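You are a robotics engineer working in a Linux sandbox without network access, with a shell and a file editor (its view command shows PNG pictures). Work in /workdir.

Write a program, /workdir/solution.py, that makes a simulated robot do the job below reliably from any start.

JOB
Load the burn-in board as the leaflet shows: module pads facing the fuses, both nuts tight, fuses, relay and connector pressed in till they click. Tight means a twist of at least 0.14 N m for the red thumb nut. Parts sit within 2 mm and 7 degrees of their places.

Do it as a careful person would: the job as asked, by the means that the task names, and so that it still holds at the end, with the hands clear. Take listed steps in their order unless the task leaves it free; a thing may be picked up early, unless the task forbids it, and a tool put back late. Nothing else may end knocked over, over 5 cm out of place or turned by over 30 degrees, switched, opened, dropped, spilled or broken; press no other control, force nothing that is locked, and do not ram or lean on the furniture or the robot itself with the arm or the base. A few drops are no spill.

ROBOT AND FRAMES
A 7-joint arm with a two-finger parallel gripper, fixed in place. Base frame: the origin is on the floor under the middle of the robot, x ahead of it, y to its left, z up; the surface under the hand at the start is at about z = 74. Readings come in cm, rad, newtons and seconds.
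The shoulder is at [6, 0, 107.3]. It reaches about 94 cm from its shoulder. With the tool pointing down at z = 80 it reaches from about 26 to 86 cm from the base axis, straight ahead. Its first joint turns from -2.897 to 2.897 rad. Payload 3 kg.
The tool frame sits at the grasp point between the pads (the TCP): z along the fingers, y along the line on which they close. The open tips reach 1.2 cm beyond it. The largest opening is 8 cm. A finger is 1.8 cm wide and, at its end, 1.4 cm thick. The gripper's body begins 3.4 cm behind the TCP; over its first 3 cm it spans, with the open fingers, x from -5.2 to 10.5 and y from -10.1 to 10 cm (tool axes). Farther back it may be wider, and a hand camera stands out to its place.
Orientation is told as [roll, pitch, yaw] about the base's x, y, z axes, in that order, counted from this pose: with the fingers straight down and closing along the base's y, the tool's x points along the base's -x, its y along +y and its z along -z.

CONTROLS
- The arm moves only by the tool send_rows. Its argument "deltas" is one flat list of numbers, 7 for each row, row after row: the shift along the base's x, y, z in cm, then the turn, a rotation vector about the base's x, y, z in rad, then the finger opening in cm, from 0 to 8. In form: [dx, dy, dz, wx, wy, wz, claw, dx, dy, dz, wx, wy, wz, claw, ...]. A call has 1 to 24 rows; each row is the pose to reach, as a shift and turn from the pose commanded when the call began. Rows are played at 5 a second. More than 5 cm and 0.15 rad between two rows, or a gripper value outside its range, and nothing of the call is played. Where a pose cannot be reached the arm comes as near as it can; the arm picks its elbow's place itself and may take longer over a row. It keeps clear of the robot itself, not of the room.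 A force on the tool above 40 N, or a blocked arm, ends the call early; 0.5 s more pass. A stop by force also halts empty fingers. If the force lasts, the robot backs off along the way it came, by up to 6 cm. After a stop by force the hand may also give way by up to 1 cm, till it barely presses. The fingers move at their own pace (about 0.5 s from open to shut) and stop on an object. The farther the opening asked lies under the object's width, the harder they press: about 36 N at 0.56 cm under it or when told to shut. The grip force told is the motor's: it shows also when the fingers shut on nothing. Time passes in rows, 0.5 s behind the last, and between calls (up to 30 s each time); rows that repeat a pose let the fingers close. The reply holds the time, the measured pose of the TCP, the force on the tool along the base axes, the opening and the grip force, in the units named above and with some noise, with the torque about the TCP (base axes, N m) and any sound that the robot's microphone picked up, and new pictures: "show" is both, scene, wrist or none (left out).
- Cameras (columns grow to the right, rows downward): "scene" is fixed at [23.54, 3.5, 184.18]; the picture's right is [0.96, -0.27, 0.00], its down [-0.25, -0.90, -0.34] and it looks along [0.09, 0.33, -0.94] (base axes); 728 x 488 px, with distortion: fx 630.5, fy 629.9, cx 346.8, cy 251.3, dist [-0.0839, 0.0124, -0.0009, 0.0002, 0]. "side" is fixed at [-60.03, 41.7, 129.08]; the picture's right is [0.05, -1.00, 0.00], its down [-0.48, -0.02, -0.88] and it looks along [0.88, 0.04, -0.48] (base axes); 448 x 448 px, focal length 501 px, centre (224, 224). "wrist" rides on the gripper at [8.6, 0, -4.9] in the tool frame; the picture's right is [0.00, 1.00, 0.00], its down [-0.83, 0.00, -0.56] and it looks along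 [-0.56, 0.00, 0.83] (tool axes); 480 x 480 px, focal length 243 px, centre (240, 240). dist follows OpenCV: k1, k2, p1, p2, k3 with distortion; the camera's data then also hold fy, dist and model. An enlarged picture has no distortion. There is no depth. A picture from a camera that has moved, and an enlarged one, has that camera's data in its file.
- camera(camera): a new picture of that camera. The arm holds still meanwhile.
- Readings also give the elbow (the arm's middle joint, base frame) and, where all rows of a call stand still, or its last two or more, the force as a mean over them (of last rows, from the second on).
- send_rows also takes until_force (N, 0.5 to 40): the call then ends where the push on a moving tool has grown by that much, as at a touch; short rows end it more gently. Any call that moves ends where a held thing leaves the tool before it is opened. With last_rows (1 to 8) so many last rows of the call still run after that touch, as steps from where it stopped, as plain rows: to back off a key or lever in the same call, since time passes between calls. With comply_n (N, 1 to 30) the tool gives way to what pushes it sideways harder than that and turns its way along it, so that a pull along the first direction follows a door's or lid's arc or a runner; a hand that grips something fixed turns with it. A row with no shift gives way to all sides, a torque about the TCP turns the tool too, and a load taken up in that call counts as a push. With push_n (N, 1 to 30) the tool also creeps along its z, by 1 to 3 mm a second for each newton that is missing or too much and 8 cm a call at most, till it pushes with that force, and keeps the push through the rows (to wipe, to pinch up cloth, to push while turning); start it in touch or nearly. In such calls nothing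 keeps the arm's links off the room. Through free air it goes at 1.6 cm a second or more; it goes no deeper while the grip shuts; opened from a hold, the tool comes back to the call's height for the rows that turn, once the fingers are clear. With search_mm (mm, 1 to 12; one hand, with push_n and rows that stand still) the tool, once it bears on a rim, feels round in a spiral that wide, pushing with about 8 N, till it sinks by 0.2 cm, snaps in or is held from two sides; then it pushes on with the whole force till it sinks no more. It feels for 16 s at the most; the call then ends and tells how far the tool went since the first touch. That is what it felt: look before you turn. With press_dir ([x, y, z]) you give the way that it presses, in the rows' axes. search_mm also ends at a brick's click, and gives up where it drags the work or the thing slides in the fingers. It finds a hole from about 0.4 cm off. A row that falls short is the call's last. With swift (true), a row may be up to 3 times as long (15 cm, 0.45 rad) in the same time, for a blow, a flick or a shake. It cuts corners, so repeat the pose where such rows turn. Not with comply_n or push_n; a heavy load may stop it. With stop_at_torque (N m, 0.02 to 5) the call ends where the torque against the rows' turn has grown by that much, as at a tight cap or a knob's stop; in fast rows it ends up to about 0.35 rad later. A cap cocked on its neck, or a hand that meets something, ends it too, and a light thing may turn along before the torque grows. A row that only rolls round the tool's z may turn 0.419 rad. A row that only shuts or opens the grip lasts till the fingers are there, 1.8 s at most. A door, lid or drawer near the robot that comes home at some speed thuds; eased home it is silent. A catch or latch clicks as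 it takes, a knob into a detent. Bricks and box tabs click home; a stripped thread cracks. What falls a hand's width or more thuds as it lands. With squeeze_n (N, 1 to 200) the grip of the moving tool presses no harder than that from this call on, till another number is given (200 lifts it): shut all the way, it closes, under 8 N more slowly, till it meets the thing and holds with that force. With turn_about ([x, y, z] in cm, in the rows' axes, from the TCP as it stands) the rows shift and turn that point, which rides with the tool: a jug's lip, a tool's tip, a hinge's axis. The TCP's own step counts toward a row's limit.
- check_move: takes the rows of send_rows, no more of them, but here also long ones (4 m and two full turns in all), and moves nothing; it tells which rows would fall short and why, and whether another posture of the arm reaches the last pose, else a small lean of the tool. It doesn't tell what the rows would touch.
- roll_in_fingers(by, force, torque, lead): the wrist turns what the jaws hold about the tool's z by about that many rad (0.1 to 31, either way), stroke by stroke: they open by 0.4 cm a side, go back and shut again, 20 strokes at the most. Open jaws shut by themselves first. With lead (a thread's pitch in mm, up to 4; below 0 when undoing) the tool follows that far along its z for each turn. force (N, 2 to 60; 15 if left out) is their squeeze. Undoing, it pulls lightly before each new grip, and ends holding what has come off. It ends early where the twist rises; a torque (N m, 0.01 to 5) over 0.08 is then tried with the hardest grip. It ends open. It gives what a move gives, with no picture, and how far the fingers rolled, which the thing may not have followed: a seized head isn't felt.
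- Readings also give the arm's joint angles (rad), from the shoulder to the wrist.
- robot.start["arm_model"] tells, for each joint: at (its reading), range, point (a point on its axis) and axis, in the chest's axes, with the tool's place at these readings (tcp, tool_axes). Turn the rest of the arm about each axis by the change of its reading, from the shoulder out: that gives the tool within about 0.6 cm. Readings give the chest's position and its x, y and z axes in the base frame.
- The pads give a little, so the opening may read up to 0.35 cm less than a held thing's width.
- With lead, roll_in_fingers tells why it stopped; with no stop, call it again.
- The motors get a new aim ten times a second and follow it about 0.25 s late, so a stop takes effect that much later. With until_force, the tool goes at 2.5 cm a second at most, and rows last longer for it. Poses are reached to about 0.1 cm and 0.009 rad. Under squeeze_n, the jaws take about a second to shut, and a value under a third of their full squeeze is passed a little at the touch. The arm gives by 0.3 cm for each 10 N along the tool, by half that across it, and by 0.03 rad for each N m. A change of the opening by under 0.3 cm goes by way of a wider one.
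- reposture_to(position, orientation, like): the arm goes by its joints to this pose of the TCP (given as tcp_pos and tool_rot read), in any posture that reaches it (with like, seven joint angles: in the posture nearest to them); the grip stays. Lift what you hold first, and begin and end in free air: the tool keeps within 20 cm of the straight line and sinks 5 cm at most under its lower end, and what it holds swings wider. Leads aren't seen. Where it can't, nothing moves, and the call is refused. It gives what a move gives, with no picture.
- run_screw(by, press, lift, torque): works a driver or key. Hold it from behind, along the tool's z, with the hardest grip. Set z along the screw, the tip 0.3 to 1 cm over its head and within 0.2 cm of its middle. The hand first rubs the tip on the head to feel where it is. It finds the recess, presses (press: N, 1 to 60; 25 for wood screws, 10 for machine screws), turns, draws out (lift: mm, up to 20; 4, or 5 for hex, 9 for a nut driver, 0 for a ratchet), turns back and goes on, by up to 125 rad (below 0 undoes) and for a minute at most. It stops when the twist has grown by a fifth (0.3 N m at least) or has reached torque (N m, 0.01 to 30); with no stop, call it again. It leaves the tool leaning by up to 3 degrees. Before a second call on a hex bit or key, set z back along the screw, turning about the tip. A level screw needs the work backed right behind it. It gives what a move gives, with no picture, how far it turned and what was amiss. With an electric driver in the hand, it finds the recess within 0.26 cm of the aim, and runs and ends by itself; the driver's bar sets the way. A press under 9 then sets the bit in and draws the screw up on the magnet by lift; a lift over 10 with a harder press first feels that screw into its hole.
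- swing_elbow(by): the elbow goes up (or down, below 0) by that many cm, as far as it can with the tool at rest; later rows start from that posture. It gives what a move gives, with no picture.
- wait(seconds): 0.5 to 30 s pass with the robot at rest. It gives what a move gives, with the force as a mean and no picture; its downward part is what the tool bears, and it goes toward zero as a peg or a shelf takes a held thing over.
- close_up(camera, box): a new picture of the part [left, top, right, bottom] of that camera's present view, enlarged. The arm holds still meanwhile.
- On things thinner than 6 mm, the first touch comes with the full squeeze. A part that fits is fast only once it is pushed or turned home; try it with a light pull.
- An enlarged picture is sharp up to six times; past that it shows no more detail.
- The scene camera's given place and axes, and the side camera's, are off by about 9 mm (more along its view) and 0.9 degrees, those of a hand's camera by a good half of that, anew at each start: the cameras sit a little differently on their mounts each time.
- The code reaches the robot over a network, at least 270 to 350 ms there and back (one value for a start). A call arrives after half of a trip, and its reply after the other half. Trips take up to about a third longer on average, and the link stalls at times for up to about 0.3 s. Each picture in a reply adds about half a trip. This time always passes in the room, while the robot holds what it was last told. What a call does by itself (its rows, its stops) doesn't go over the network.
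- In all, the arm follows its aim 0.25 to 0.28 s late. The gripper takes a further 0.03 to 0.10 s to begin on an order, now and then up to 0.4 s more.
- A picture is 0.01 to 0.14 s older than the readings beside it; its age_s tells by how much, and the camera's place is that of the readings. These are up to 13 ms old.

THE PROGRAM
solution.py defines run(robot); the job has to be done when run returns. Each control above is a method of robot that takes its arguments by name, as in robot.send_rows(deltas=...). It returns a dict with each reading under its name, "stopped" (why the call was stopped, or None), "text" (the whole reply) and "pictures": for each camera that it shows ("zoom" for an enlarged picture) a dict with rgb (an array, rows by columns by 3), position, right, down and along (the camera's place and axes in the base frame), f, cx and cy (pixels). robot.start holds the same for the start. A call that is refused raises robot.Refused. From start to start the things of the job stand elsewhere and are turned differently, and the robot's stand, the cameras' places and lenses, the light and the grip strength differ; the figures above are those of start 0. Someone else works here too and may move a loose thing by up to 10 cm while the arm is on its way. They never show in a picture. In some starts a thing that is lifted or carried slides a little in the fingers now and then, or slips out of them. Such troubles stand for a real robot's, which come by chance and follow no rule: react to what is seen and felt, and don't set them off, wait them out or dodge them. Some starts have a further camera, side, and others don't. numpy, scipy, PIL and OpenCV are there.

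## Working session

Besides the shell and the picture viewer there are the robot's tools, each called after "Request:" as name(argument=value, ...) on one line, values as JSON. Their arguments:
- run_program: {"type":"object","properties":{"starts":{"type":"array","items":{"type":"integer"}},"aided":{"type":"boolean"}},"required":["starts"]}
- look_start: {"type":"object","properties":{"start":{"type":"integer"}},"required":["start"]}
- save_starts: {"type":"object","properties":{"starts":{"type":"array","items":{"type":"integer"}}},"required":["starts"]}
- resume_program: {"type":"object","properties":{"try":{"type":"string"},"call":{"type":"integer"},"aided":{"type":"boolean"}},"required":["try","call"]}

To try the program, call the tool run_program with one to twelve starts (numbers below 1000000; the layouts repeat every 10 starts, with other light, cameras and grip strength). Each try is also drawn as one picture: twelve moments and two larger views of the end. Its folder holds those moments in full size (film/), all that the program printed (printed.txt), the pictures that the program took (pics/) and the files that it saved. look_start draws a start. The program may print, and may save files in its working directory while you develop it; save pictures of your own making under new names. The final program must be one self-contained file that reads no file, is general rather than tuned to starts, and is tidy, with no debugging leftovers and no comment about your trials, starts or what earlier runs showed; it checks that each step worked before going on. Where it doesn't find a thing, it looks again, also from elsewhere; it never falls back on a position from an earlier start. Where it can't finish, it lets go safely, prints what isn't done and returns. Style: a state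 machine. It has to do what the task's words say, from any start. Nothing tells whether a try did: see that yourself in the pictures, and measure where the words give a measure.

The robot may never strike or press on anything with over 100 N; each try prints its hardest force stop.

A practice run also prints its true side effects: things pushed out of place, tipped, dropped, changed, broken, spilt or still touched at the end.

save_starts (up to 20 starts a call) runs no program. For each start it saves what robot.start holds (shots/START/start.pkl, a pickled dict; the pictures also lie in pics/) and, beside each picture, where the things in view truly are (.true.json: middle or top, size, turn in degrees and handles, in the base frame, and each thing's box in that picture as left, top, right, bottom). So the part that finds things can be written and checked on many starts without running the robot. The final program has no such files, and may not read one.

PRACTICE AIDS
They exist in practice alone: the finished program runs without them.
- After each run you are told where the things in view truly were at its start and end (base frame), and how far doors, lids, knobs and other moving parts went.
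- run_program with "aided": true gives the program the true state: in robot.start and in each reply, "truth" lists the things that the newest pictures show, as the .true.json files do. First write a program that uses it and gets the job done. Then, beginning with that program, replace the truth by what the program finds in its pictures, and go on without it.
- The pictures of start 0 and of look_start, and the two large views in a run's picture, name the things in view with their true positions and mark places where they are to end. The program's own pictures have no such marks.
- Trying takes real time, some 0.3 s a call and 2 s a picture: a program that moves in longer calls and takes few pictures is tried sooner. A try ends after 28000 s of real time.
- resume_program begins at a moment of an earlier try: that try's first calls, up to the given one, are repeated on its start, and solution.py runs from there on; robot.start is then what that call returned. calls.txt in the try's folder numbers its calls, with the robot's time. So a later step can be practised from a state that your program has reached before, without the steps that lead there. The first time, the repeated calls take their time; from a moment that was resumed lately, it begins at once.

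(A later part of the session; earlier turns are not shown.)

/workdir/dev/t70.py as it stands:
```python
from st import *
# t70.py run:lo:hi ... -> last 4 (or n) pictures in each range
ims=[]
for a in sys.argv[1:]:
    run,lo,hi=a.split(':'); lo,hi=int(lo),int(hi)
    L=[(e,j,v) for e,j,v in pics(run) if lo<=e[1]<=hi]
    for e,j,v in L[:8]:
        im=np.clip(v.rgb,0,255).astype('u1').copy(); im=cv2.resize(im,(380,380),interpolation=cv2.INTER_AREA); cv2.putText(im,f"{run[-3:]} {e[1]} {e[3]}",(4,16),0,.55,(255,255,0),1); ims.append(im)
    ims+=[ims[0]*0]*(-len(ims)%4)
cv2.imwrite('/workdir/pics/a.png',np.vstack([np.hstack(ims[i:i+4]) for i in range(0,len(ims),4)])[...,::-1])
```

```bash
cd /workdir; cat dev/c.sh; sh dev/c.sh 039_start108 "hood 6" "zzzz" 200 2>/dev/null | head -80; grep -n "@3[3-9][0-9]\|@4[0-9][0-9]" runs/039_start108/log.txt | cut -c1-220 | head -120
```

```text
#!/bin/bash
# c.sh RUN FROM TO [width]
sed -n "/$2/,/$3/p" /workdir/runs/$1*/log.txt | grep -v " pic [0-9]*$" | sed "s/{'push_n': \([0-9]*\), 'press_dir': \[[^]]*\]/P\1/; s/\[0.0, 0.0, 0.0\]//; s/, /,/g; s/stopped in row//; s/{'until_force': \([0-9]*\)}/u\1/; s/{'position.*'like'/like/; s/  */ /g" | cut -c1-${4:-160}
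== inspect @289 hood 6 w446
 290 t453 r8 [-26.45,15.78,1.65] -> [-26.58,15.9,10.6] F [-0.1,-0.1,0.7] w 8.02 
 292 t455 r3 [0.02,-6.96,-4.99] -> [-26.55,8.98,5.67] F [0.8,-1.3,0.8] w 8.02 
 part [-26.5,9.03,-0.03] tilt 0.0 share 0.89 
 move carry cost 0.0 lean [0,0] area 0.67 tool [-26.5,9.03,0.76] [6.12,0.18,3.67]
== pick @293 hood 6 w451
 294 t458 r2 [0.03,0.0,-1.28] -> [-26.5,9.03,4.4] F [-0.8,0.2,-0.4] w 2.2 
 295 t459 r2 [0.0,0.0,-1.51] -> [-26.49,9.08,2.88] F [-0.5,0.2,-0.2] w 2.2 
 296 t460 r4 [0.0,0.0,-1.82] u4 -> [-26.46,9.07,1.06] F [0.1,0.5,0.6] w 2.2 
 297 t462 r2 [0.0,0.0,-0.35] u3 -> [-26.47,9.09,0.65] F [-0.3,0.1,-0.2] w 2.2 
 298 t463 r1 {'squeeze_n': 200} -> [-26.48,9.09,0.67] F [0.3,0.1,0.7] w 1.48 
 299 t464 r3 [0.0,0.0,2.0] -> [-26.48,9.13,2.54] F [-0.1,5.7,-4.2] w 1.48 
 300 t466 wait {'seconds': 0.5} -> [-26.53,9.09,2.59] F [-0.0,0.5,-2.8] w 1.48 
== work_loose @300 hood 6 w459
 301 t468 r4 [0.04,0.0,-1.92] u8 -> [-26.56,9.1,1.04] F [-0.8,-2.6,-0.8] w 1.48 T [-0.28,0.2,0.08] 4: TOUCH 
 302 t469 r3 yaw 0.3 P5} -> [-26.5,9.13,0.89] F [1.0,-9.8,13.8] w 1.43 T [-0.23,0.48,0.04] 
 303 t471 r3 yaw 0.3 P5} -> [-26.48,9.1,0.86] F [2.9,-5.7,17.9] w 1.44 T [0.08,-0.06,0.07] 
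 304 t472 r3 yaw -0.3 P5} -> [-26.5,9.07,0.87] F [-1.9,-3.7,4.6] w 1.42 T [-0.22,0.28,0.13] 
 305 t474 r3 yaw -0.3 P5} -> [-26.45,9.11,0.87] F [0.4,3.7,2.8] w 1.46 T [0.18,-0.21,-0.04] 
 306 t475 r3 yaw -0.3 P5} -> [-26.45,9.0,0.86] F [3.5,-8.1,13.8] w 1.39 T [-0.16,0.22,0.07] 
 307 t477 r3 yaw -0.3 P5} -> [-26.45,9.11,0.87] F [2.4,3.5,5.0] w 1.41 T [-0.02,-0.27,-0.1] 
 308 t478 r3 yaw 0.3 P5} -> [-26.5,9.07,0.89] F [-0.1,2.8,4.5] w 1.4 T [0.27,-0.39,-0.16] 
 309 t480 r3 yaw 0.3 P5} -> [-26.45,9.07,0.89] F [3.3,3.0,4.2] w 1.46 T [0.29,-0.34,-0.14] 
 310 t481 r3 [0.0,0.0,0.7] -> [-26.46,9.08,1.24] F [-0.0,3.5,-5.1] w 1.46 T [0.21,-0.18,-0.05] 
 311 t482 wait {'seconds': 0.5} -> [-26.48,9.08,1.34] F [-0.1,-0.6,-2.8] w 1.45 T [0.33,-0.17,0.01] 
 312 t483 r4 [0.0,0.0,-1.0] u6 -> [-26.48,9.05,1.23] F [-0.1,-2.7,-1.6] w 1.43 T [-0.2,0.25,0.04] 1: TOUCH 
 313 t485 r5 P18} -> [-26.55,9.24,0.88] F [1.4,-3.2,12.8] w 1.43 T [-0.17,0.13,0.04] 
 314 t487 r5 P1} -> [-26.53,9.1,0.86] F [0.1,-0.1,4.2] w 1.48 T [0.21,-0.26,-0.13] 
 315 t488 r3 [0.0,0.0,0.7] -> [-26.46,9.07,1.29] F [-1.6,-2.0,-3.9] w 1.48 T [-0.02,0.05,0.0] 
 316 t490 wait {'seconds': 0.5} -> [-26.47,9.12,1.38] F [0.0,-0.2,-2.6] w 1.47 T [-0.13,0.19,0.03] 
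 317 t491 r4 [0.0,0.0,-1.0] u6 -> [-26.48,9.05,1.3] F [-0.4,-2.6,-1.0] w 1.47 T [-0.21,0.21,0.05] 1: TOUCH 
 318 t493 r5 P18} -> [-26.57,9.3,0.86] F [2.1,-1.9,11.4] w 1.47 T [-0.19,0.23,0.07] 
 319 t495 r5 P1} -> [-26.53,9.17,0.87] F [0.1,0.0,4.6] w 1.44 T [-0.3,0.12,0.15] 
 320 t496 r3 [0.0,0.0,0.7] -> [-26.46,9.08,1.38] F [-1.6,-3.7,-1.9] w 1.44 T [-0.14,0.14,0.04] 
 321 t497 wait {'seconds': 0.5} -> [-26.48,9.07,1.4] F [0.3,-0.3,-2.9] w 1.43 T [-0.16,0.14,0.06] 
 322 t499 r4 [0.0,0.0,-1.0] u6 -> [-26.5,9.01,1.36] F [0.9,-2.7,-2.0] w 1.42 T [-0.15,0.16,0.08] 2: TOUCH 
 323 t500 r3 yaw 0.3 P5} -> [-26.58,9.17,1.1] F [-0.4,-1.2,2.7] w 1.4 T [-0.3,0.13,0.01] 
 324 t502 r3 yaw 0.3 P5} -> [-26.45,9.08,0.86] F [3.7,4.2,4.4] w 1.47 T [0.39,-0.14,-0.04] 
 325 t503 r3 yaw -0.3 P5} -> [-26.51,9.02,0.88] F [-0.1,-1.2,-0.6] w 1.42 T [-0.17,0.0,-0.02] 
 326 t504 r3 yaw -0.3 P5} -> [-26.54,9.1,0.85] F [0.7,4.0,4.0] w 1.48 T [0.19,-0.36,-0.07] 
 327 t506 r3 yaw -0.3 P5} -> [-26.47,9.13,0.87] F [-0.6,-0.6,0.3] w 1.42 T [0.04,-0.01,-0.08] 
 328 t507 r3 yaw -0.3 P5} -> [-26.46,9.1,0.88] F [2.3,-7.9,15.4] w 1.45 T [0.11,-0.02,0.05] 
 329 t509 r3 yaw 0.3 P5} -> [-26.51,9.05,0.88] F [0.1,4.0,5.4] w 1.43 T [-0.01,-0.41,-0.23] 
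 330 t510 r3 yaw 0.3 P5} -> [-26.49,9.08,0.87] F [0.6,-5.2,7.1] w 1.46 T [-0.09,0.28,0.01] 
 331 t512 r3 [0.0,0.0,0.7] -> [-26.48,9.05,1.25] F [0.1,-3.3,-1.2] w 1.46 T [-0.12,0.2,0.13] 
 332 t513 wait {'seconds': 0.5} -> [-26.54,9.06,1.31] F [-0.1,0.2,-2.8] w 1.45 T [-0.19,0.19,0.01] 
 333 t514 r4 [0.0,0.0,-1.0] u6 -> [-26.53,9.05,1.19] F [0.2,3.0,-4.3] w 1.45 T [0.27,-0.28,0.02] 2: TOUCH 
 334 t516 r5 P18} -> [-26.6,9.29,0.88] F [1.5,-1.9,12.2] w 1.46 T [0.02,0.15,0.09] 
 335 t518 r5 P1} -> [-26.53,9.08,0.88] F [0.3,-0.1,4.6] w 1.45 T [0.23,-0.31,-0.02] 
 336 t519 r3 [0.0,0.0,0.7] -> [-26.46,9.12,1.29] F [0.2,-1.8,-3.4] w 1.45 T [0.01,0.01,0.05] 
 337 t521 wait {'seconds': 0.5} -> [-26.46,9.21,1.36] F [0.2,1.1,-3.3] w 1.45 T [0.19,-0.21,-0.02] 
 338 t522 r4 [0.0,0.0,-1.0] u6 -> [-26.49,9.14,1.29] F [-0.7,2.8,-3.4] w 1.45 T [0.14,-0.21,0.03] 2: TOUCH 
 339 t524 r5 P18} -> [-26.57,9.33,0.85] F [2.0,-1.6,11.5] w 1.45 T [-0.09,0.01,0.02] 
 340 t526 r5 P1} -> [-26.48,9.13,0.87] F [0.3,0.2,3.7] w 1.46 T [0.24,-0.3,-0.01] 
 341 t527 r3 [0.0,0.0,0.7] -> [-26.38,9.17,1.41] F [0.5,-2.9,-3.0] w 1.46 T [-0.03,0.16,0.11] 
 342 t528 wait {'seconds': 0.5} -> [-26.43,9.09,1.5] F [0.0,-2.2,-2.0] w 1.44 T [-0.19,0.21,0.16] 
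 343 t530 r4 [0.0,0.0,-1.0] u6 -> [-26.5,9.2,1.26] F [-0.8,-2.4,-2.8] w 1.43 T [-0.2,0.25,0.1] 3: TOUCH 
 344 t531 r3 yaw 0.3 P5} -> [-26.48,9.18,1.06] F [-1.0,-1.0,-0.3] w 1.46 T [-0.04,-0.08,0.01] 
 345 t533 r3 yaw 0.3 P5} -> [-26.45,9.2,0.89] F [-1.1,-0.8,1.5] w 1.4 T [-0.18,0.03,0.21] 
 346 t534 r3 yaw -0.3 P5} -> [-26.51,9.12,0.89] F [0.7,-3.1,9.5] w 1.43 T [-0.07,-0.02,0.04] 
 347 t536 r3 yaw -0.3 P5} -> [-26.52,9.14,0.89] F [0.0,-7.9,15.4] w 1.41 T [0.01,0.24,0.17] 
 348 t537 r3 yaw -0.3 P5} -> [-26.47,9.15,0.89] F [4.0,2.6,8.1] w 1.49 T [0.2,-0.36,-0.12] 
 349 t539 r3 yaw -0.3 P5} -> [-26.5,9.14,0.89] F [0.6,-2.5,3.7] w 1.42 T [0.06,0.18,0.17] 
 350 t540 r3 yaw 0.3 P5} -> [-26.53,9.08,0.88] F [-0.7,-12.2,18.7] w 1.46 T [-0.19,0.38,-0.01] 
 351 t542 r3 yaw 0.3 P5} -> [-26.46,9.08,0.85] F [3.1,3.0,5.6] w 1.41 T [0.25,-0.31,0.01] 
 352 t543 r3 [0.0,0.0,0.7] -> [-26.42,9.13,1.24] F [2.0,2.3,-4.4] w 1.41 T [0.33,0.0,-0.06] 
 353 t544 wait {'seconds': 0.5} -> [-26.51,9.09,1.29] F [0.1,0.4,-2.7] w 1.41 T [0.22,-0.05,-0.07] 
 354 t546 r4 [0.0,0.0,-1.0] u6 -> [-26.5,9.1,1.03] F [0.6,2.2,-1.5] w 1.41 T [0.14,0.1,-0.07] 3: TOUCH 
 355 t548 r5 P18} -> [-26.52,9.34,0.87] F [2.8,-2.1,13.8] w 1.4 T [-0.22,-0.11,0.05] 
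 356 t550 r5 P1} -> [-26.54,9.19,0.87] F [0.5,0.9,2.8] w 1.41 T [-0.06,0.13,0.03] 
 357 t551 r3 [0.0,0.0,0.7] -> [-26.48,9.14,1.4] F [1.2,2.5,-3.8] w 1.4 T [0.28,-0.04,-0.04] 
 358 t552 wait {'seconds': 0.5} -> [-26.5,9.13,1.45] F [0.3,0.1,-3.1] w 1.4 T [-0.08,0.11,-0.01] 
 359 t553 r4 [0.0,0.0,-1.0] u6 -> [-26.53,9.01,1.39] F [2.1,3.3,-4.8] w 1.4 T [0.28,-0.18,-0.04] 1: TOUCH 
 360 t555 r5 P18} -> [-26.62,9.27,0.82] F [1.5,-1.6,11.0] w 1.39 T [-0.24,0.08,0.05] 
 361 t557 r5 P1} -> [-26.5,9.11,0.87] F [0.4,-0.7,4.8] w 1.35 T [-0.52,-0.81,0.22] 
 362 t558 r3 [0.0,0.0,0.7] -> [-26.54,9.09,0.75] F [1.0,-1.0,0.1] w 0.0 T [-0.01,-0.01,0.0] 1: the held thing left the tool 
 SETBACK the part has slipped out of the fingers
 > hood 6: the part has slipped out of the fingers
== recover @362 hood 6 w592
 363 t560 r6 [0.0,0.0,4.0] u10 -> [-26.59,9.07,4.74] F [-0.2,0.2,-0.1] w 0.0 
524:== recover @362 hood 6 w592
526:== look_nearby @363 hood 6 w594
530:== choose @366 hood 6 w599
531:== inspect @366 hood 6 w599
538:== pick @370 hood 6 w604
546:== work_loose @377 hood 6 w614
580:== recover @408 hood 6 w695
582:== look_nearby @409 hood 6 w696
586:== choose @412 hood 6 w700
587:== inspect @412 hood 6 w700
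594:== pick @416 hood 6 w706
602:== work_loose @423 hood 6 w715
636:== recover @454 hood 6 w785
638:== look_nearby @455 hood 6 w787
642:== choose @458 hood 6 w790
643:== inspect @458 hood 6 w790
650:== pick @462 hood 6 w794
658:== work_loose @469 hood 6 w802
681:== recover @489 hood 6 w843
683:== look_nearby @490 hood 6 w844
687:== survey @493 hood 6 w847
```

```bash
cd /workdir/dev; python3 t70.py 039_start108:289:293 039_start108:363:370 039_start108:409:416 039_start108:490:500; sed -n 524,700p ../runs/039_start108/log.txt | grep -v " pic " | grep -v "yaw\|push_n\|wait" | cut -c1-170 | head -120
```

```text
== recover @362 hood 6 w592
   363 t560 r6 [0.0, 0.0, 4.0] {'until_force': 10} -> [-26.59, 9.07, 4.74] F [-0.2, 0.2, -0.1] w 0.0  
== look_nearby @363 hood 6 w594
== choose @366 hood 6 w599
== inspect @366 hood 6 w599
   367 t566 r5 [-3.58, 4.43, -16.43]  -> [-30.18, 13.5, 10.63] F [-1.3, -0.1, 0.2] w 8.0  
   369 t568 r3 [3.52, -6.06, -5.0]  -> [-26.61, 7.53, 5.67] F [-0.2, 0.4, 0.0] w 8.0  
   part [-26.6, 7.44, -0.03] tilt 0.0 share 0.95 
   move carry cost 0.0 lean [0, 0] area 0.67 tool [-26.6, 7.44, 0.76] [6.12, 0.18, 3.67]
== pick @370 hood 6 w604
   371 t570 r2 [0.01, -0.04, -1.28]  -> [-26.51, 7.45, 4.32] F [-0.7, 0.1, -0.1] w 2.19  
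   372 t572 r2 [-0.03, -0.0, -1.49]  -> [-26.55, 7.42, 2.89] F [-0.3, -0.3, 0.2] w 2.19  
   373 t573 r4 [0.0, 0.0, -1.83] {'until_force': 4} -> [-26.64, 7.44, 1.04] F [-0.6, -0.0, 0.5] w 2.19  
   374 t574 r2 [0.0, 0.0, -0.33] {'until_force': 3} -> [-26.6, 7.44, 0.75] F [-0.5, 0.5, -0.9] w 2.19  
   375 t576 r1 [0.0, 0.0, 0.0] {'squeeze_n': 200} -> [-26.59, 7.43, 0.74] F [1.1, -0.1, 0.4] w 1.44  
   376 t577 r3 [0.0, 0.0, 2.0]  -> [-26.63, 7.39, 2.59] F [0.4, 0.1, -4.2] w 1.41  
== work_loose @377 hood 6 w614
   378 t580 r4 [0.04, 0.03, -1.84] {'until_force': 8} -> [-26.57, 7.4, 0.85] F [0.4, -0.1, -2.5] w 1.43 T [-0.04, 0.17, 0.09]  
   387 t593 r3 [0.0, 0.0, 0.7]  -> [-26.56, 7.39, 1.09] F [1.3, -0.3, -2.8] w 1.38 T [-0.06, -0.02, 0.05]  
   389 t596 r4 [0.0, 0.0, -1.0] {'until_force': 6} -> [-26.52, 7.39, 0.58] F [-0.4, -0.4, -2.1] w 1.41 T [-0.16, -0.04, 0.06] stopped in row 4: TOUCH 
   392 t602 r3 [0.0, 0.0, 0.7]  -> [-26.59, 7.33, 1.13] F [0.1, 1.1, -2.3] w 1.39 T [0.01, 0.05, 0.05]  
   394 t605 r4 [0.0, 0.0, -1.0] {'until_force': 6} -> [-26.58, 7.36, 0.62] F [0.1, -0.3, -0.4] w 1.4 T [0.02, 0.04, 0.03] stopped in row 4: TOUCH 
   397 t610 r3 [0.0, 0.0, 0.7]  -> [-26.6, 7.36, 1.1] F [0.2, 0.8, -1.8] w 1.4 T [0.03, 0.12, -0.01]  
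   399 t613 r4 [0.0, 0.0, -1.0] {'until_force': 6} -> [-26.57, 7.36, 0.61] F [1.1, -0.3, 0.9] w 1.4 T [-0.04, 0.14, -0.04] stopped in row 4: TOUCH 
   408 t627 r3 [0.0, 0.0, 0.7]  -> [-26.63, 7.3, 1.09] F [1.0, 1.1, -0.7] w 0.02 T [0.03, 0.02, 0.01]  
   SETBACK the part has slipped out of the fingers
   > hood 6: the part has slipped out of the fingers
== recover @408 hood 6 w695
   409 t629 r6 [0.0, 0.0, 4.0] {'until_force': 10} -> [-26.69, 7.3, 5.07] F [-0.1, 0.2, 0.0] w 0.02  
== look_nearby @409 hood 6 w696
   410 t631 r6 [0.03, 0.09, 21.79]  -> [-26.69, 7.34, 26.88] F [-0.8, -0.1, -0.2] w 7.98  
== choose @412 hood 6 w700
== inspect @412 hood 6 w700
   413 t634 r6 [-3.68, 7.86, -16.39]  -> [-30.36, 15.26, 10.43] F [0.4, 0.4, -0.3] w 7.98  
   415 t636 r3 [3.51, -6.09, -4.94]  -> [-26.82, 9.2, 5.56] F [0.0, 0.0, 0.7] w 7.98  
   part [-26.85, 9.13, -0.03] tilt 0.0 share 0.9 
   move carry cost 0.0 lean [0, 0] area 0.52 tool [-26.85, 9.13, 0.98] [6.12, 0.18, 3.89]
== pick @416 hood 6 w706
   417 t639 r2 [-0.02, -0.01, -1.25]  -> [-26.77, 9.23, 4.31] F [0.2, 1.1, 0.5] w 2.24  
   418 t640 r2 [-0.03, -0.03, -1.48]  -> [-26.84, 9.12, 2.82] F [-0.7, -0.0, 0.5] w 2.24  
   419 t642 r4 [0.0, 0.0, -1.54] {'until_force': 4} -> [-26.88, 9.15, 1.28] F [-0.3, -0.3, -0.1] w 2.24  
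   420 t643 r2 [0.0, 0.0, -0.35] {'until_force': 3} -> [-26.85, 9.15, 0.89] F [0.1, 0.6, -1.0] w 2.24  
   421 t644 r1 [0.0, 0.0, 0.0] {'squeeze_n': 200} -> [-26.76, 9.18, 0.89] F [0.7, 0.6, 0.2] w 1.39  
   422 t646 r3 [0.0, 0.0, 2.0]  -> [-26.86, 9.11, 2.76] F [-0.6, -0.0, -4.3] w 1.41  
== work_loose @423 hood 6 w715
   424 t649 r4 [0.09, 0.06, -1.89] {'until_force': 8} -> [-26.7, 9.18, 0.91] F [1.1, 0.2, -0.7] w 1.4 T [-0.09, -0.13, 0.03] stopped in row 4: TOUCH 
   433 t662 r3 [0.0, 0.0, 0.7]  -> [-26.74, 9.16, 1.29] F [-1.3, 0.4, -4.4] w 1.39 T [-0.03, -0.12, -0.05]  
   435 t665 r4 [0.0, 0.0, -1.0] {'until_force': 6} -> [-26.72, 9.18, 0.93] F [2.2, -1.3, 1.5] w 1.39 T [0.01, -0.08, -0.02] stopped in row 4: TOUCH 
   438 t671 r3 [0.0, 0.0, 0.7]  -> [-26.77, 9.13, 1.41] F [0.1, -0.4, -3.4] w 1.37 T [0.01, -0.11, -0.01]  
   440 t674 r4 [0.0, 0.0, -1.0] {'until_force': 6} -> [-26.73, 9.18, 0.93] F [0.4, -1.6, 0.0] w 1.37 T [0.03, -0.07, -0.01] stopped in row 4: TOUCH 
   443 t679 r3 [0.0, 0.0, 0.7]  -> [-26.77, 9.16, 1.44] F [-1.1, -0.8, -2.3] w 1.37 T [0.1, -0.02, -0.02]  
   445 t682 r4 [0.0, 0.0, -1.0] {'until_force': 6} -> [-26.76, 9.17, 0.96] F [0.7, -1.6, 0.0] w 1.37 T [0.07, -0.02, -0.03] stopped in row 4: TOUCH 
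   454 t696 r3 [0.0, 0.0, 0.7]  -> [-26.76, 9.23, 1.06] F [-0.4, -0.8, -1.0] w 0.01 T [-0.03, -0.01, -0.01]  
   SETBACK the part has slipped out of the fingers
   > hood 6: the part has slipped out of the fingers
== recover @454 hood 6 w785
   455 t698 r6 [0.0, 0.0, 4.0] {'until_force': 10} -> [-26.68, 9.22, 5.1] F [-0.6, -0.0, 0.2] w 0.01  
== look_nearby @455 hood 6 w787
   456 t700 r6 [0.16, 0.08, 21.79]  -> [-26.75, 9.37, 26.79] F [0.1, 0.1, 0.1] w 8.01  
== choose @458 hood 6 w790
== inspect @458 hood 6 w790
   459 t703 r5 [-2.71, 4.46, -16.36]  -> [-29.34, 13.76, 10.48] F [0.7, -0.3, 0.9] w 8.01  
   461 t705 r3 [3.46, -6.07, -4.95]  -> [-25.85, 7.62, 5.52] F [-0.2, 0.5, 0.3] w 8.01  
   part [-25.96, 7.6, -0.03] tilt 0.0 share 0.93 
   move carry cost 0.0 lean [0, 0] area 0.67 tool [-25.96, 7.6, 0.76] [6.12, 0.18, 3.67]
== pick @462 hood 6 w794
   463 t708 r2 [-0.03, -0.04, -1.24]  -> [-25.87, 7.59, 4.3] F [-1.0, -0.3, 0.8] w 2.17  
   464 t709 r2 [-0.03, 0.0, -1.48]  -> [-25.92, 7.61, 2.87] F [0.8, -0.2, 0.4] w 2.17  
   465 t710 r4 [0.0, 0.0, -1.81] {'until_force': 4} -> [-25.86, 7.66, 1.08] F [-0.6, 0.3, -0.4] w 2.17  
   466 t712 r2 [0.0, 0.0, -0.37] {'until_force': 3} -> [-25.85, 7.64, 0.7] F [-0.4, 1.1, -0.1] w 2.17  
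   467 t713 r1 [0.0, 0.0, 0.0] {'squeeze_n': 200} -> [-25.82, 7.66, 0.68] F [0.7, -0.1, 0.8] w 1.41  
   468 t714 r3 [0.0, 0.0, 2.0]  -> [-25.92, 7.69, 2.76] F [-0.7, -0.4, -5.2] w 1.4  
== work_loose @469 hood 6 w802
   470 t718 r5 [0.06, 0.01, -2.07] {'until_force': 8} -> [-25.77, 7.71, 0.89] F [1.4, -0.6, -0.6] w 1.39 T [-0.02, -0.15, 0.01] stopped in row 5: TOUCH 
   479 t731 r3 [0.0, 0.0, 0.7]  -> [-25.8, 7.67, 1.42] F [2.2, 1.6, -2.6] w 1.37 T [0.04, -0.02, -0.15]  
   481 t735 r4 [0.0, 0.0, -1.0] {'until_force': 6} -> [-25.83, 7.7, 0.98] F [0.8, 0.5, -2.0] w 1.37 T [0.05, 0.07, -0.05] stopped in row 4: TOUCH 
   484 t740 r3 [0.0, 0.0, 0.7]  -> [-25.83, 7.66, 1.63] F [0.8, 0.4, -1.9] w 1.41 T [0.07, 0.06, -0.2]  
   486 t743 r4 [0.0, 0.0, -1.0] {'until_force': 6} -> [-25.88, 7.64, 0.99] F [1.1, 1.1, -1.1] w 1.4 T [0.11, 0.14, -0.14] stopped in row 4: TOUCH 
   489 t748 r3 [0.0, 0.0, 0.7]  -> [-25.77, 7.73, 1.15] F [0.1, -0.1, 0.7] w 0.0 T [-0.01, 0.02, -0.01] stopped in row 1: the held thing left the tool 
   SETBACK the part has slipped out of the fingers
   > hood 6: the part has slipped out of the fingers
== recover @489 hood 6 w843
   490 t750 r6 [0.0, 0.0, 4.0] {'until_force': 10} -> [-25.87, 7.62, 5.12] F [-0.4, -0.1, -0.3] w 0.0  
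== look_nearby @490 hood 6 w844
   491 t752 r6 [-0.0, 0.03, 21.93]  -> [-25.75, 7.6, 26.98] F [0.4, -0.8, 0.6] w 8.01  
== survey @493 hood 6 w847
   503 t766 r14 [56.01, 0.03, 0.02]  -> [34.65, -0.36, 29.09] F [-0.1, 0.6, -0.7] w 8.01  
```

View /workdir/pics/a.png

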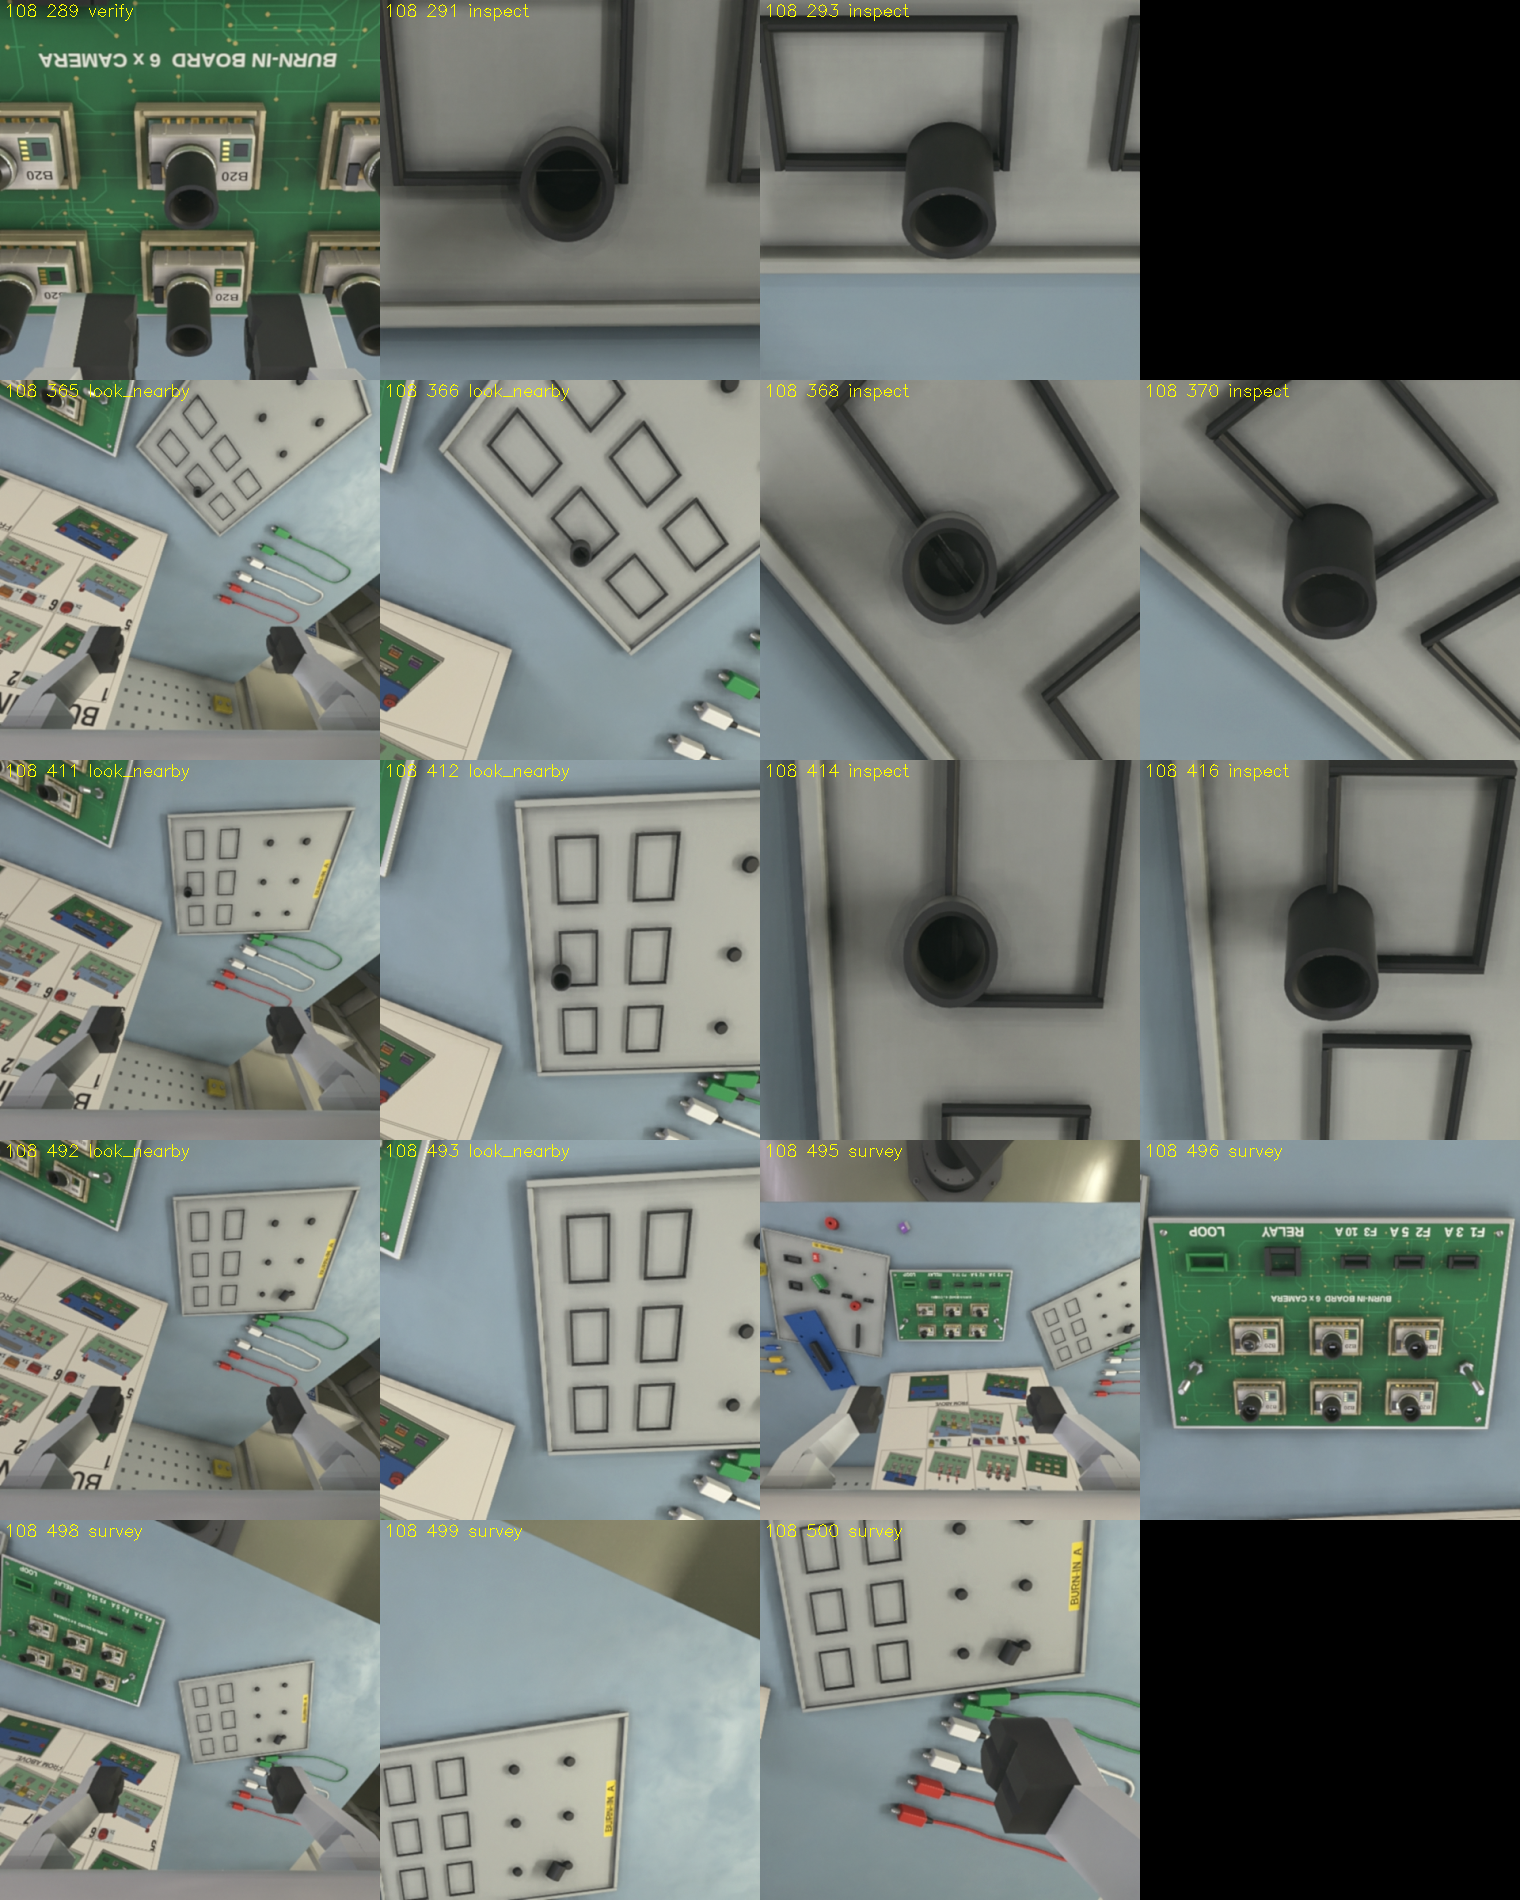

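```bash
cd /workdir; cat dev/x_jam.py dev/x_jam2.py dev/x_jam3.py; cat src/40_arm.py | sed -n 75,219p; cat dev/hook.py
```

```text
_choose,_plan=Job.choose,Job.plan
def choose(self):
    if not _S.get('jam'):
        _S['jam']=1; self.slot=STEPS[6]; self.move=None
        self.part=min(self.world.loose(HOOD),key=lambda p:np.linalg.norm(p.middle-(26.5,61.2,75.5))); return self.inspect
    _S['jam']=2; return _choose(self)
def plan(self,part,staging):
    if _S['jam']==1:
        self.replan(but=part); self.onward=self.lay_down; return self.planner.staging(part.kind,part.pose,self.arm.aim.rot[:,0])
    return _plan(self,part,staging)
_over=Job.overloaded
def overloaded(self):
    r=_over(self)
    if _S['jam']==1: self.arm.look(self.arm.pose@(0,0,1.5),4)
    return r
Job.choose,Job.plan,Job.overloaded=choose,plan,overloaded
def STOP(job,name): return (_S.get('jam')==1 and name=='recover') or GIVEUP(job,name,each=2,early=4,total=9)
def choose(self):
    if _S.get('jam'): return None
    _S['jam']=1; self.slot=STEPS[6]; self.move=None
    self.part=min(self.world.loose(HOOD),key=lambda p:np.linalg.norm(p.middle-(26.5,61.2,75.5))); return self.inspect
def plan(self,part,staging):
    self.replan(but=part); self.onward=self.lay_down; return self.planner.staging(part.kind,part.pose,self.arm.aim.rot[:,0])
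def tell(self,what):
    arm=self.arm; r=arm.robot._r.close_up(camera='wrist',box=[140.,140.,340.,340.]) if 0 else None
    arm.look(arm.pose@(0,0,1.5),5); T=arm.robot._r.wait(seconds=0.5)
    h=[t for t in T.get('truth',[]) if 'hood' in t['name']]; h=min(h,key=lambda t:np.linalg.norm(np.array(t['centre'])-arm.pose.pos)) if h else None
    log('   TRUTH',what,h and {k:h[k] for k in h if k in('centre','tilt','turn','yaw')},'tool yaw',round(lean_and_yaw(arm.pose.rot)[1]/DEG,1))
def free(self):
    arm=self.arm; z=arm.pose; arm.shift(0.7,0.3); arm.call('wait',seconds=0.5); f=np.linalg.norm(arm.force); tell(self,f'lifted {f:.1f}')
    if f>1.2: arm.line(z,0.3,until_force=6)
    return f<1.2
def work_loose(self):
    arm=self.arm; arm.line(self.taken_at,0.5,until_force=8); tell(self,'down')
    EXPERIMENT(self,arm)
Job.choose,Job.plan,Job.work_loose=choose,plan,work_loose
def STOP(job,name): return name=='recover'
_old_get=_Robot.__getattr__
def _get(s,name):
    f=_old_get(s,name)
    def g(**k):
        r=f(**k)
        if _S.get('state') in('work_loose','lay_down') and 'tcp_pos' in r:
            h=[t for t in r.get('truth',[]) if 'hood' in t['name']]
            if h:
                h=min(h,key=lambda t:np.linalg.norm(np.array(t['centre'])-r['tcp_pos'])); _LOG[-1]+=f" H {h['centre']} y{h.get('yaw')} t{h.get('tilt')}"
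        return r
    return g
_Robot.__getattr__=_get
def choose(self):
    if _S.get('jam'): return None
    _S['jam']=1; self.slot=STEPS[6]; self.move=None
    self.part=min(self.world.loose(HOOD),key=lambda p:np.linalg.norm(p.middle-(26.5,61.2,75.5))); return self.inspect
Job.choose=choose
Job.target=lambda self:self.world.board@self.slot.pose
def STOP(job,name): return name=='recover'
        weight = np.array([1, 1, 1, 30, 30, 30])
        for _ in range(25):
            tool, points, axes = self.forward(joints)
            error = tool.step_to(pose) * weight
            if np.linalg.norm(error) < 0.05:
                return joints
            ease = np.array([1, 1, 0.3, 1, 1, 1, 1]) * np.where((joints <= low) | (joints >= high), 0.05, 1)
            slopes = np.c_[np.cross(axes, tool.pos - points), axes].T * weight[:, None] * ease
            step = ease * (slopes.T @ np.linalg.solve(slopes @ slopes.T + 2 * np.eye(6), error))
            joints = np.clip(joints + step / max(1, np.abs(step).max() / 0.4), low, high)
        return None


class Arm:
    """Moves and pictures, in absolute poses."""

    def __init__(self, robot):
        self.robot = robot
        self.reading = robot.start
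        self.kinematics = Kinematics(robot.start)
        self.mount, self.gain = Pose(), 1.0
        self.bias, self.biases = np.zeros(3), []
        self.aim = self.pose
        self.opening = min(self.width, 8.0)
        self.snapped = False  # whether a catch has been heard to take

    @property
    def pose(self):
        rot = Rotation.from_euler("xyz", self.reading["tool_rot"]).as_matrix()
        return Pose(self.reading["tcp_pos"] + self.bias, rot @ TOOL_DOWN)

    @property
    def joints(self):
        return np.array(self.reading["joint angles"])

    @property
    def width(self):
        return self.reading["width"]

    @property
    def force(self):
        return np.array(self.reading.get("mean force", self.reading["ft_force"]))

    @property
    def twist(self):
        return self.reading["ft_torque"][2]

    def call(self, control, **arguments):
        """Run a control that leaves the tool at a place of its own choosing."""
        self.reading = getattr(self.robot, control)(**arguments)
        self.aim = self.pose
        self.snapped |= any(sound in str(self.reading.get("heard")) for sound in ("snap", "click"))
        return self.reading

    def play(self, poses, **options):
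        """Send poses as rows; gives the reason for a stop, or None."""
        while poses:
            rows, poses = poses[:ROWS_A_CALL], poses[ROWS_A_CALL:]
            deltas = [float(value) for pose in rows for value in (*self.aim.step_to(pose), self.opening)]
            stopped = self.call("send_rows", deltas=deltas, **options)["stopped"]
            if stopped and "left the tool" in stopped and self.opening > 0:
                # The part was let go on purpose, so the move goes on from the nearest row.
                gaps = [np.linalg.norm(self.aim.step_to(pose) * (1, 1, 1, 30, 30, 30)) for pose in rows]
                poses = rows[np.argmin(gaps):] + poses
            elif stopped:
                return stopped
            elif "push_n" not in options:
                self.aim = rows[-1]
        return None

    def line(self, goal, pace=ROW_SHIFT, **options):
        """Go straight from the commanded pose to a goal, by `pace` cm a row."""
        step = self.aim.step_to(goal)
        count = int(max(np.linalg.norm(step[:3]) / pace, np.linalg.norm(step[3:]) / ROW_TURN)) + 1
        return self.play([self.aim.nudged(step * row / count) for row in range(1, count + 1)], **options)

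    def shift(self, height, pace=ROW_SHIFT, **options):
        return self.line(self.aim.raised(height), pace, **options)

    def through(self, waypoints):
        """Go through free air by way of waypoints."""
        stopped = self.play(rows_through(waypoints))
        lag = self.aim.step_to(self.pose)
        self.aim = self.aim.nudged(lag * (0.3 if np.linalg.norm(lag[:3]) < 1 else 1))
        return stopped

    def waypoint(self, pose, joints):
        """A pose as a waypoint, with the yaw on the turn that these joint angles give it."""
        lean, yaw = lean_and_yaw(pose.rot)
        return Waypoint(pose.pos, lean, nearest_turn(yaw, self.kinematics.azimuth(pose.pos) - joints[6]))

    def reposture(self):
        """Take the usual posture, if the arm finds a way to it; gives the reason for a stop, or None."""
        joints, reading = self.kinematics.solve(self.pose), self.reading
        if joints is not None:
            with suppress(self.robot.Refused):
                return self.call("reposture_to", position=list(reading["tcp_pos"]), orientation=list(reading["tool_rot"]),
                                 like=joints.tolist())["stopped"]
        return None

    def settle(self, goal, tolerance, tries=4):
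        """Work off the joints' stiction until the tool stands over the goal."""
        for _ in range(tries):
            error = self.pose.step_to(goal)
            twisted = np.linalg.norm(error[3:]) > 0.009
            if np.linalg.norm(error[:2]) < tolerance and abs(error[2]) < 3 * tolerance and not twisted:
                break
            self.play([self.aim.nudged(error * np.repeat([0.7, 0.7 * twisted], 3))])

    def roll(self, angle, opening, shift=None, pace=ROW_ROLL, **options):
        """Shift, set the fingers and then turn the tool about the vertical; gives the reason for a stop, or None."""
        rows = [] if shift is None else [(*shift, 0, 0, 0, self.opening)]
        shift = np.zeros(3) if shift is None else shift
        rows += [(*shift, 0, 0, yaw, opening) for yaw in np.linspace(0, angle, int(abs(angle) / pace) + 2)]
        start, self.opening = self.aim, opening
        if not self.call("send_rows", deltas=[float(value) for row in rows for value in row], **options)["stopped"]:
            self.aim = start.nudged(np.array(rows[-1][:6]))
        return self.reading["stopped"]

    def grip(self, opening, **options):
        self.opening = float(np.clip(opening, 0, 8))
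        return self.play([self.aim], **options)

    def bear_down(self, force, **options):
        """Push straight down with a force for a while."""
        return self.play([self.aim] * 5, push_n=force, press_dir=DOWNWARD, **options)

    def look(self, point=None, half=None):
        """A picture from the hand, enlarged to show `half` cm to each side of a point."""
        if point is None:
            picture = self.robot.camera(camera="wrist")["pictures"]["wrist"]
        else:
            local = (self.pose @ CAMERA @ self.mount).inv @ point
            scale = CAMERA_FOCAL / max(local[2], 3.0)
            size = np.clip(half * scale, CAMERA_SIZE / 12, CAMERA_SIZE / 2)
            middle = np.clip(CAMERA_SIZE / 2 + local[:2] * scale, size, CAMERA_SIZE - size)
            corners = [float(value) for value in (*(middle - size), *(middle + size))]
            picture = self.robot.close_up(camera="wrist", box=corners)["pictures"]["zoom"]
        view = View(picture, self.mount, self.gain)
        view.tool = view.told @ CAMERA.inv
        view.blockers = [(fingers(self.width), view.tool)]
        # The tool's reading is a little off from the camera's, by which all things are placed.
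        self.biases.append(view.tool.pos - self.reading["tcp_pos"])
        self.bias = np.median(self.biases, axis=0)
        return view
import pickle,time,io,base64,traceback,builtins,zlib
_G={id(o):(n,) for n,o in list(globals().items()) if isinstance(o,(Shape,Kind))}
for _i,_k in enumerate(KINDS):
    _G[id(_k)]=('K',_i); _G[id(_k.shape)]=('KS',_i)
    for _j,_h in enumerate(_k.holds): _G[id(_h)]=('H',_i,_j)
for _i,_s in enumerate(STEPS): _G[id(_s)]=('S',_i)
def _back(t):
    return KINDS[t[1]] if t[0]=='K' else KINDS[t[1]].shape if t[0]=='KS' else KINDS[t[1]].holds[t[2]] if t[0]=='H' else STEPS[t[1]] if t[0]=='S' else globals()[t[0]]
class _P(pickle.Pickler):
    def persistent_id(s,o):
        if isinstance(o,type) and globals().get(o.__name__) is o: return (o.__name__,)
        if isinstance(o,(Terrain,Planner)) or o is _S.get('robot',0): return ('_NONE',)
        return _G.get(id(o))
    def reducer_override(s,o):
        if isinstance(o,tuple) and hasattr(o,'_fields'): return type(o),tuple(o)
        if type(o).__name__ in('Pose','Part','World','Arm','Job','Kinematics','Shape','Move','Hold') and not isinstance(o,type):
            d=dict(o.__dict__)
            if isinstance(o,Arm): d['reading']={k:v for k,v in d['reading'].items() if k not in('pictures','arm_model')}
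            return object.__new__,(type(o),),d
        return NotImplemented
class _U(pickle.Unpickler):
    def persistent_load(s,t): return _back(t)
_NONE=None; _S={'n':0,'pics':0,'bad':0}; _LOG=[]; _ST=[]
def _dumps(o):
    b=io.BytesIO(); _P(b,4).dump(o); return b.getvalue()
def _loads(b): return _U(io.BytesIO(b)).load()
def log(*a): _LOG.append(' '.join(str(x) for x in a))
def print(*a): log('   >',*a); builtins.print(*[str(x)[-300:] for x in a])
class _Robot:
    def __init__(s,r): s._r=r; s.start=r.start; s.Refused=r.Refused
    def __getattr__(s,name):
        def f(**k):
            job=_S.get('job'); opts={a:(np.round(b,2).tolist() if not isinstance(b,str) else b) for a,b in k.items() if a not in('deltas','box','camera')}
            try: r=getattr(s._r,name)(**k)
            except s._r.Refused as e:
                log('   REFUSED',name,opts,e); raise
            _S['n']+=1
            if name in('camera','close_up'):
                _S['pics']+=1; _ST.append(('pic',_S['n'],_S['pics'],_S.get('state'),_dumps(job))); log(f"   {_S['n']} pic {_S['pics']}")
            elif 'tcp_pos' in r and job:
                B=job.world.board if job.world else Pose(); d=np.reshape(k.get('deltas',[0]*7),(-1,7))
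                extra={a:b for a,b in r.items() if a not in('stopped','clock','tcp_pos','tool_rot','ft_force','ft_torque','width','finger_force','joint angles','elbow','chest position','chest axes','text','pictures','mean force','truth') and not a.startswith(('joints allow','stopped in','stops so far'))}
                log(f"   {_S['n']} t{r['clock']:.0f}",name if name!='send_rows' else f"r{len(d)} {(d[-1,:3]@B.rot).round(2).tolist()}"+(f' yaw {d[-1,5]:.1f}' if abs(d[-1,5])>.2 else ''),opts or '','->',('err '+str(((r['tcp_pos']+job.arm.bias-job.seated.pos)@B.rot).round(2).tolist()) if _S['state'] in('insert','press') and job.held is not None else (B.inv@(r['tcp_pos']+job.arm.bias)).round(2).tolist()),'F',(np.array(r.get('mean force',r['ft_force']))@B.rot).round(1).tolist(),'w',r['width'],*(('Tz',r['ft_torque'][2],'q7',r['joint angles'][6]) if _S['state'] in('run_down','tighten','reach_nut') else ('T',r['ft_torque']) if _S['state']=='work_loose' else ()),*(('Q',np.round(r['joint angles'],1).tolist()) if name in('swing_elbow','reposture_to') or abs(r['joint angles'][2])>.75 else ()),(r['stopped'] or '').replace('the force on the tool changed by as much as was asked','TOUCH')[:150].split('; the commanded')[0],extra or '')
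            return r
        return f
def _wrap(name):
    f=getattr(Job,name)
    def g(self):
        _S['state']=name; _S['shares']=[]; _ST.append(('state',_S['n'],_S['pics'],name,_dumps(self))); t=time.process_time()
        log(f"== {name} @{_S['n']} {self.slot.name if self.slot else ''} w{time.time()-_S['t0']:.0f}")
        if STOP(self,name): return None
        try: return f(self)
        except Exception as e:
            if not isinstance(e,Setback): log(traceback.format_exc())
            log('   SETBACK',e); _S['bad']+=1; k=self.slot.name if self.slot else ''; _S[k]=_S.get(k,0)+1; raise
        finally:
            B=self.world.board if self.world else Pose(); p=self.part
            if p and name in('inspect','verify'): p.snap=''
            if name in('inspect','verify','carry','lay_down','swing_upright') and p: log('   part',(B.inv@p.middle).round(2).tolist(),'tilt',round(tilt(p.pose.rot)/DEG,1),'share',round(getattr(p,'share',0),2),getattr(p,'snap',''),*(('board',round(getattr(self.world,'share',0),2),((B.pos-self.world.table.pos)@B.rot)[:2].round(2)) if name!='inspect' else ()))
            if name=='inspect' and self.move:
                m=self.move; log('   move',self.onward.__name__,'cost',round(m.cost,2),'lean',[round(angle_between((q@m.grasp).rot[:,2],-EZ)/DEG) for q in (p.pose,m.target)],'area',round(m.hold.cover(m.grasp)*m.hold.area,2),'tool',(B.inv@p.pose@m.grasp).pos.round(2).tolist(),(B.inv@m.target@m.grasp).pos.round(2).tolist())
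            if name=='survey': log('   missing',[k.name for k in KINDS if self.world.missing(k)],'mount',Pose().step_to(self.arm.mount).round(4),'board',B.pos.round(2),round(heading(B.rot[:,0])/DEG,2),'bias',self.arm.bias.round(3))
            if time.process_time()-t>4: log('   cpu',round(time.process_time()-t,1))
    g.__name__=name; setattr(Job,name,g)
def GIVEUP(job,name,each=2,early=4,total=9):
    k=job.slot.name if job.slot else ''
    if name=='choose' and (getattr(job.slot,'clicks',0) or k in('hood 6','module 6')) and _S.get(k,0)>=each: job.done.setdefault(k,None); k=='module 6' and job.done.setdefault('hood 6',None)
    return _S.get(k,0)>=early or _S['bad']>=total
def STOP(job,name): return False
RESUME=None
def PREP(job): pass
_STATES='find_board calibrate survey look_nearby choose inspect pick work_loose lay_down swing_upright carry follow_board insert start_nut reach_nut run_down tighten leave_nut press press_on_top verify recover put_back review look_at_slot finish nudge check_nut'.split()
def run(robot):
    for n in _STATES:
        if hasattr(Job,n): _wrap(n)
    rob=_S['robot']=_Robot(robot); t0=_S['t0']=time.time()
    if RESUME:
        _S['n'],name,b=RESUME; job=_loads(zlib.decompress(base64.b64decode(b))); job.arm.robot=rob
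        if job.world and 'table' not in job.world.__dict__: job.world.table=job.world.board.raised(-BOARD_HEIGHT)
        if job.world: job.world.ground=job.world.lay_ground(); job.replan(job.part if job.held is not None else None)
        state=getattr(job,name)
    else: job=Job(rob); state=job.find_board
    _S['job']=job
    try:
        state=PREP(job) or state; job.run(state)
    except Exception: log(traceback.format_exc()); print(traceback.format_exc()[-1200:])
    print('real',round(time.time()-t0),'sim',job.arm.reading['clock'],'calls',_S['n'],'pics',_S['pics'],'done',len(job.done))
    open('log.txt','w').write('\n'.join(_LOG)+'\n'); pickle.dump(_ST,open('states.pkl','wb'))
_fit,_many=fit,fit_from_many
def fit(views,shape,*a,**k):
    r=_fit(views,shape,*a,**k); j=_S.get('job')
    if j and j.world and shape in(BOARD,COVERED_BOARD): j.world.share=r[1]
    elif j and j.part and shape is j.part.kind.shape: _S['shares'].append(r[1]); j.part.share=max(_S['shares'])
    return r
_S['shares']=[]
_lih,_lan=World.locate_in_hand,Job.look_at_nut
def _a(s,part,view,*a):
    old=part.pose; _S['shares']=[]; r=_lih(s,part,view,*a); ax=view.tool.rot.T
    part.snap=f"{(ax@(part.middle-old@part.kind.shape.middle)).round(2)} {(ax@old.step_to(part.pose)[3:]).round(3)}"; return r
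def _b(s,nut): _lan(s,nut); log('   gap',round(s.gap(nut),3))
World.locate_in_hand,Job.look_at_nut=_a,_b
```

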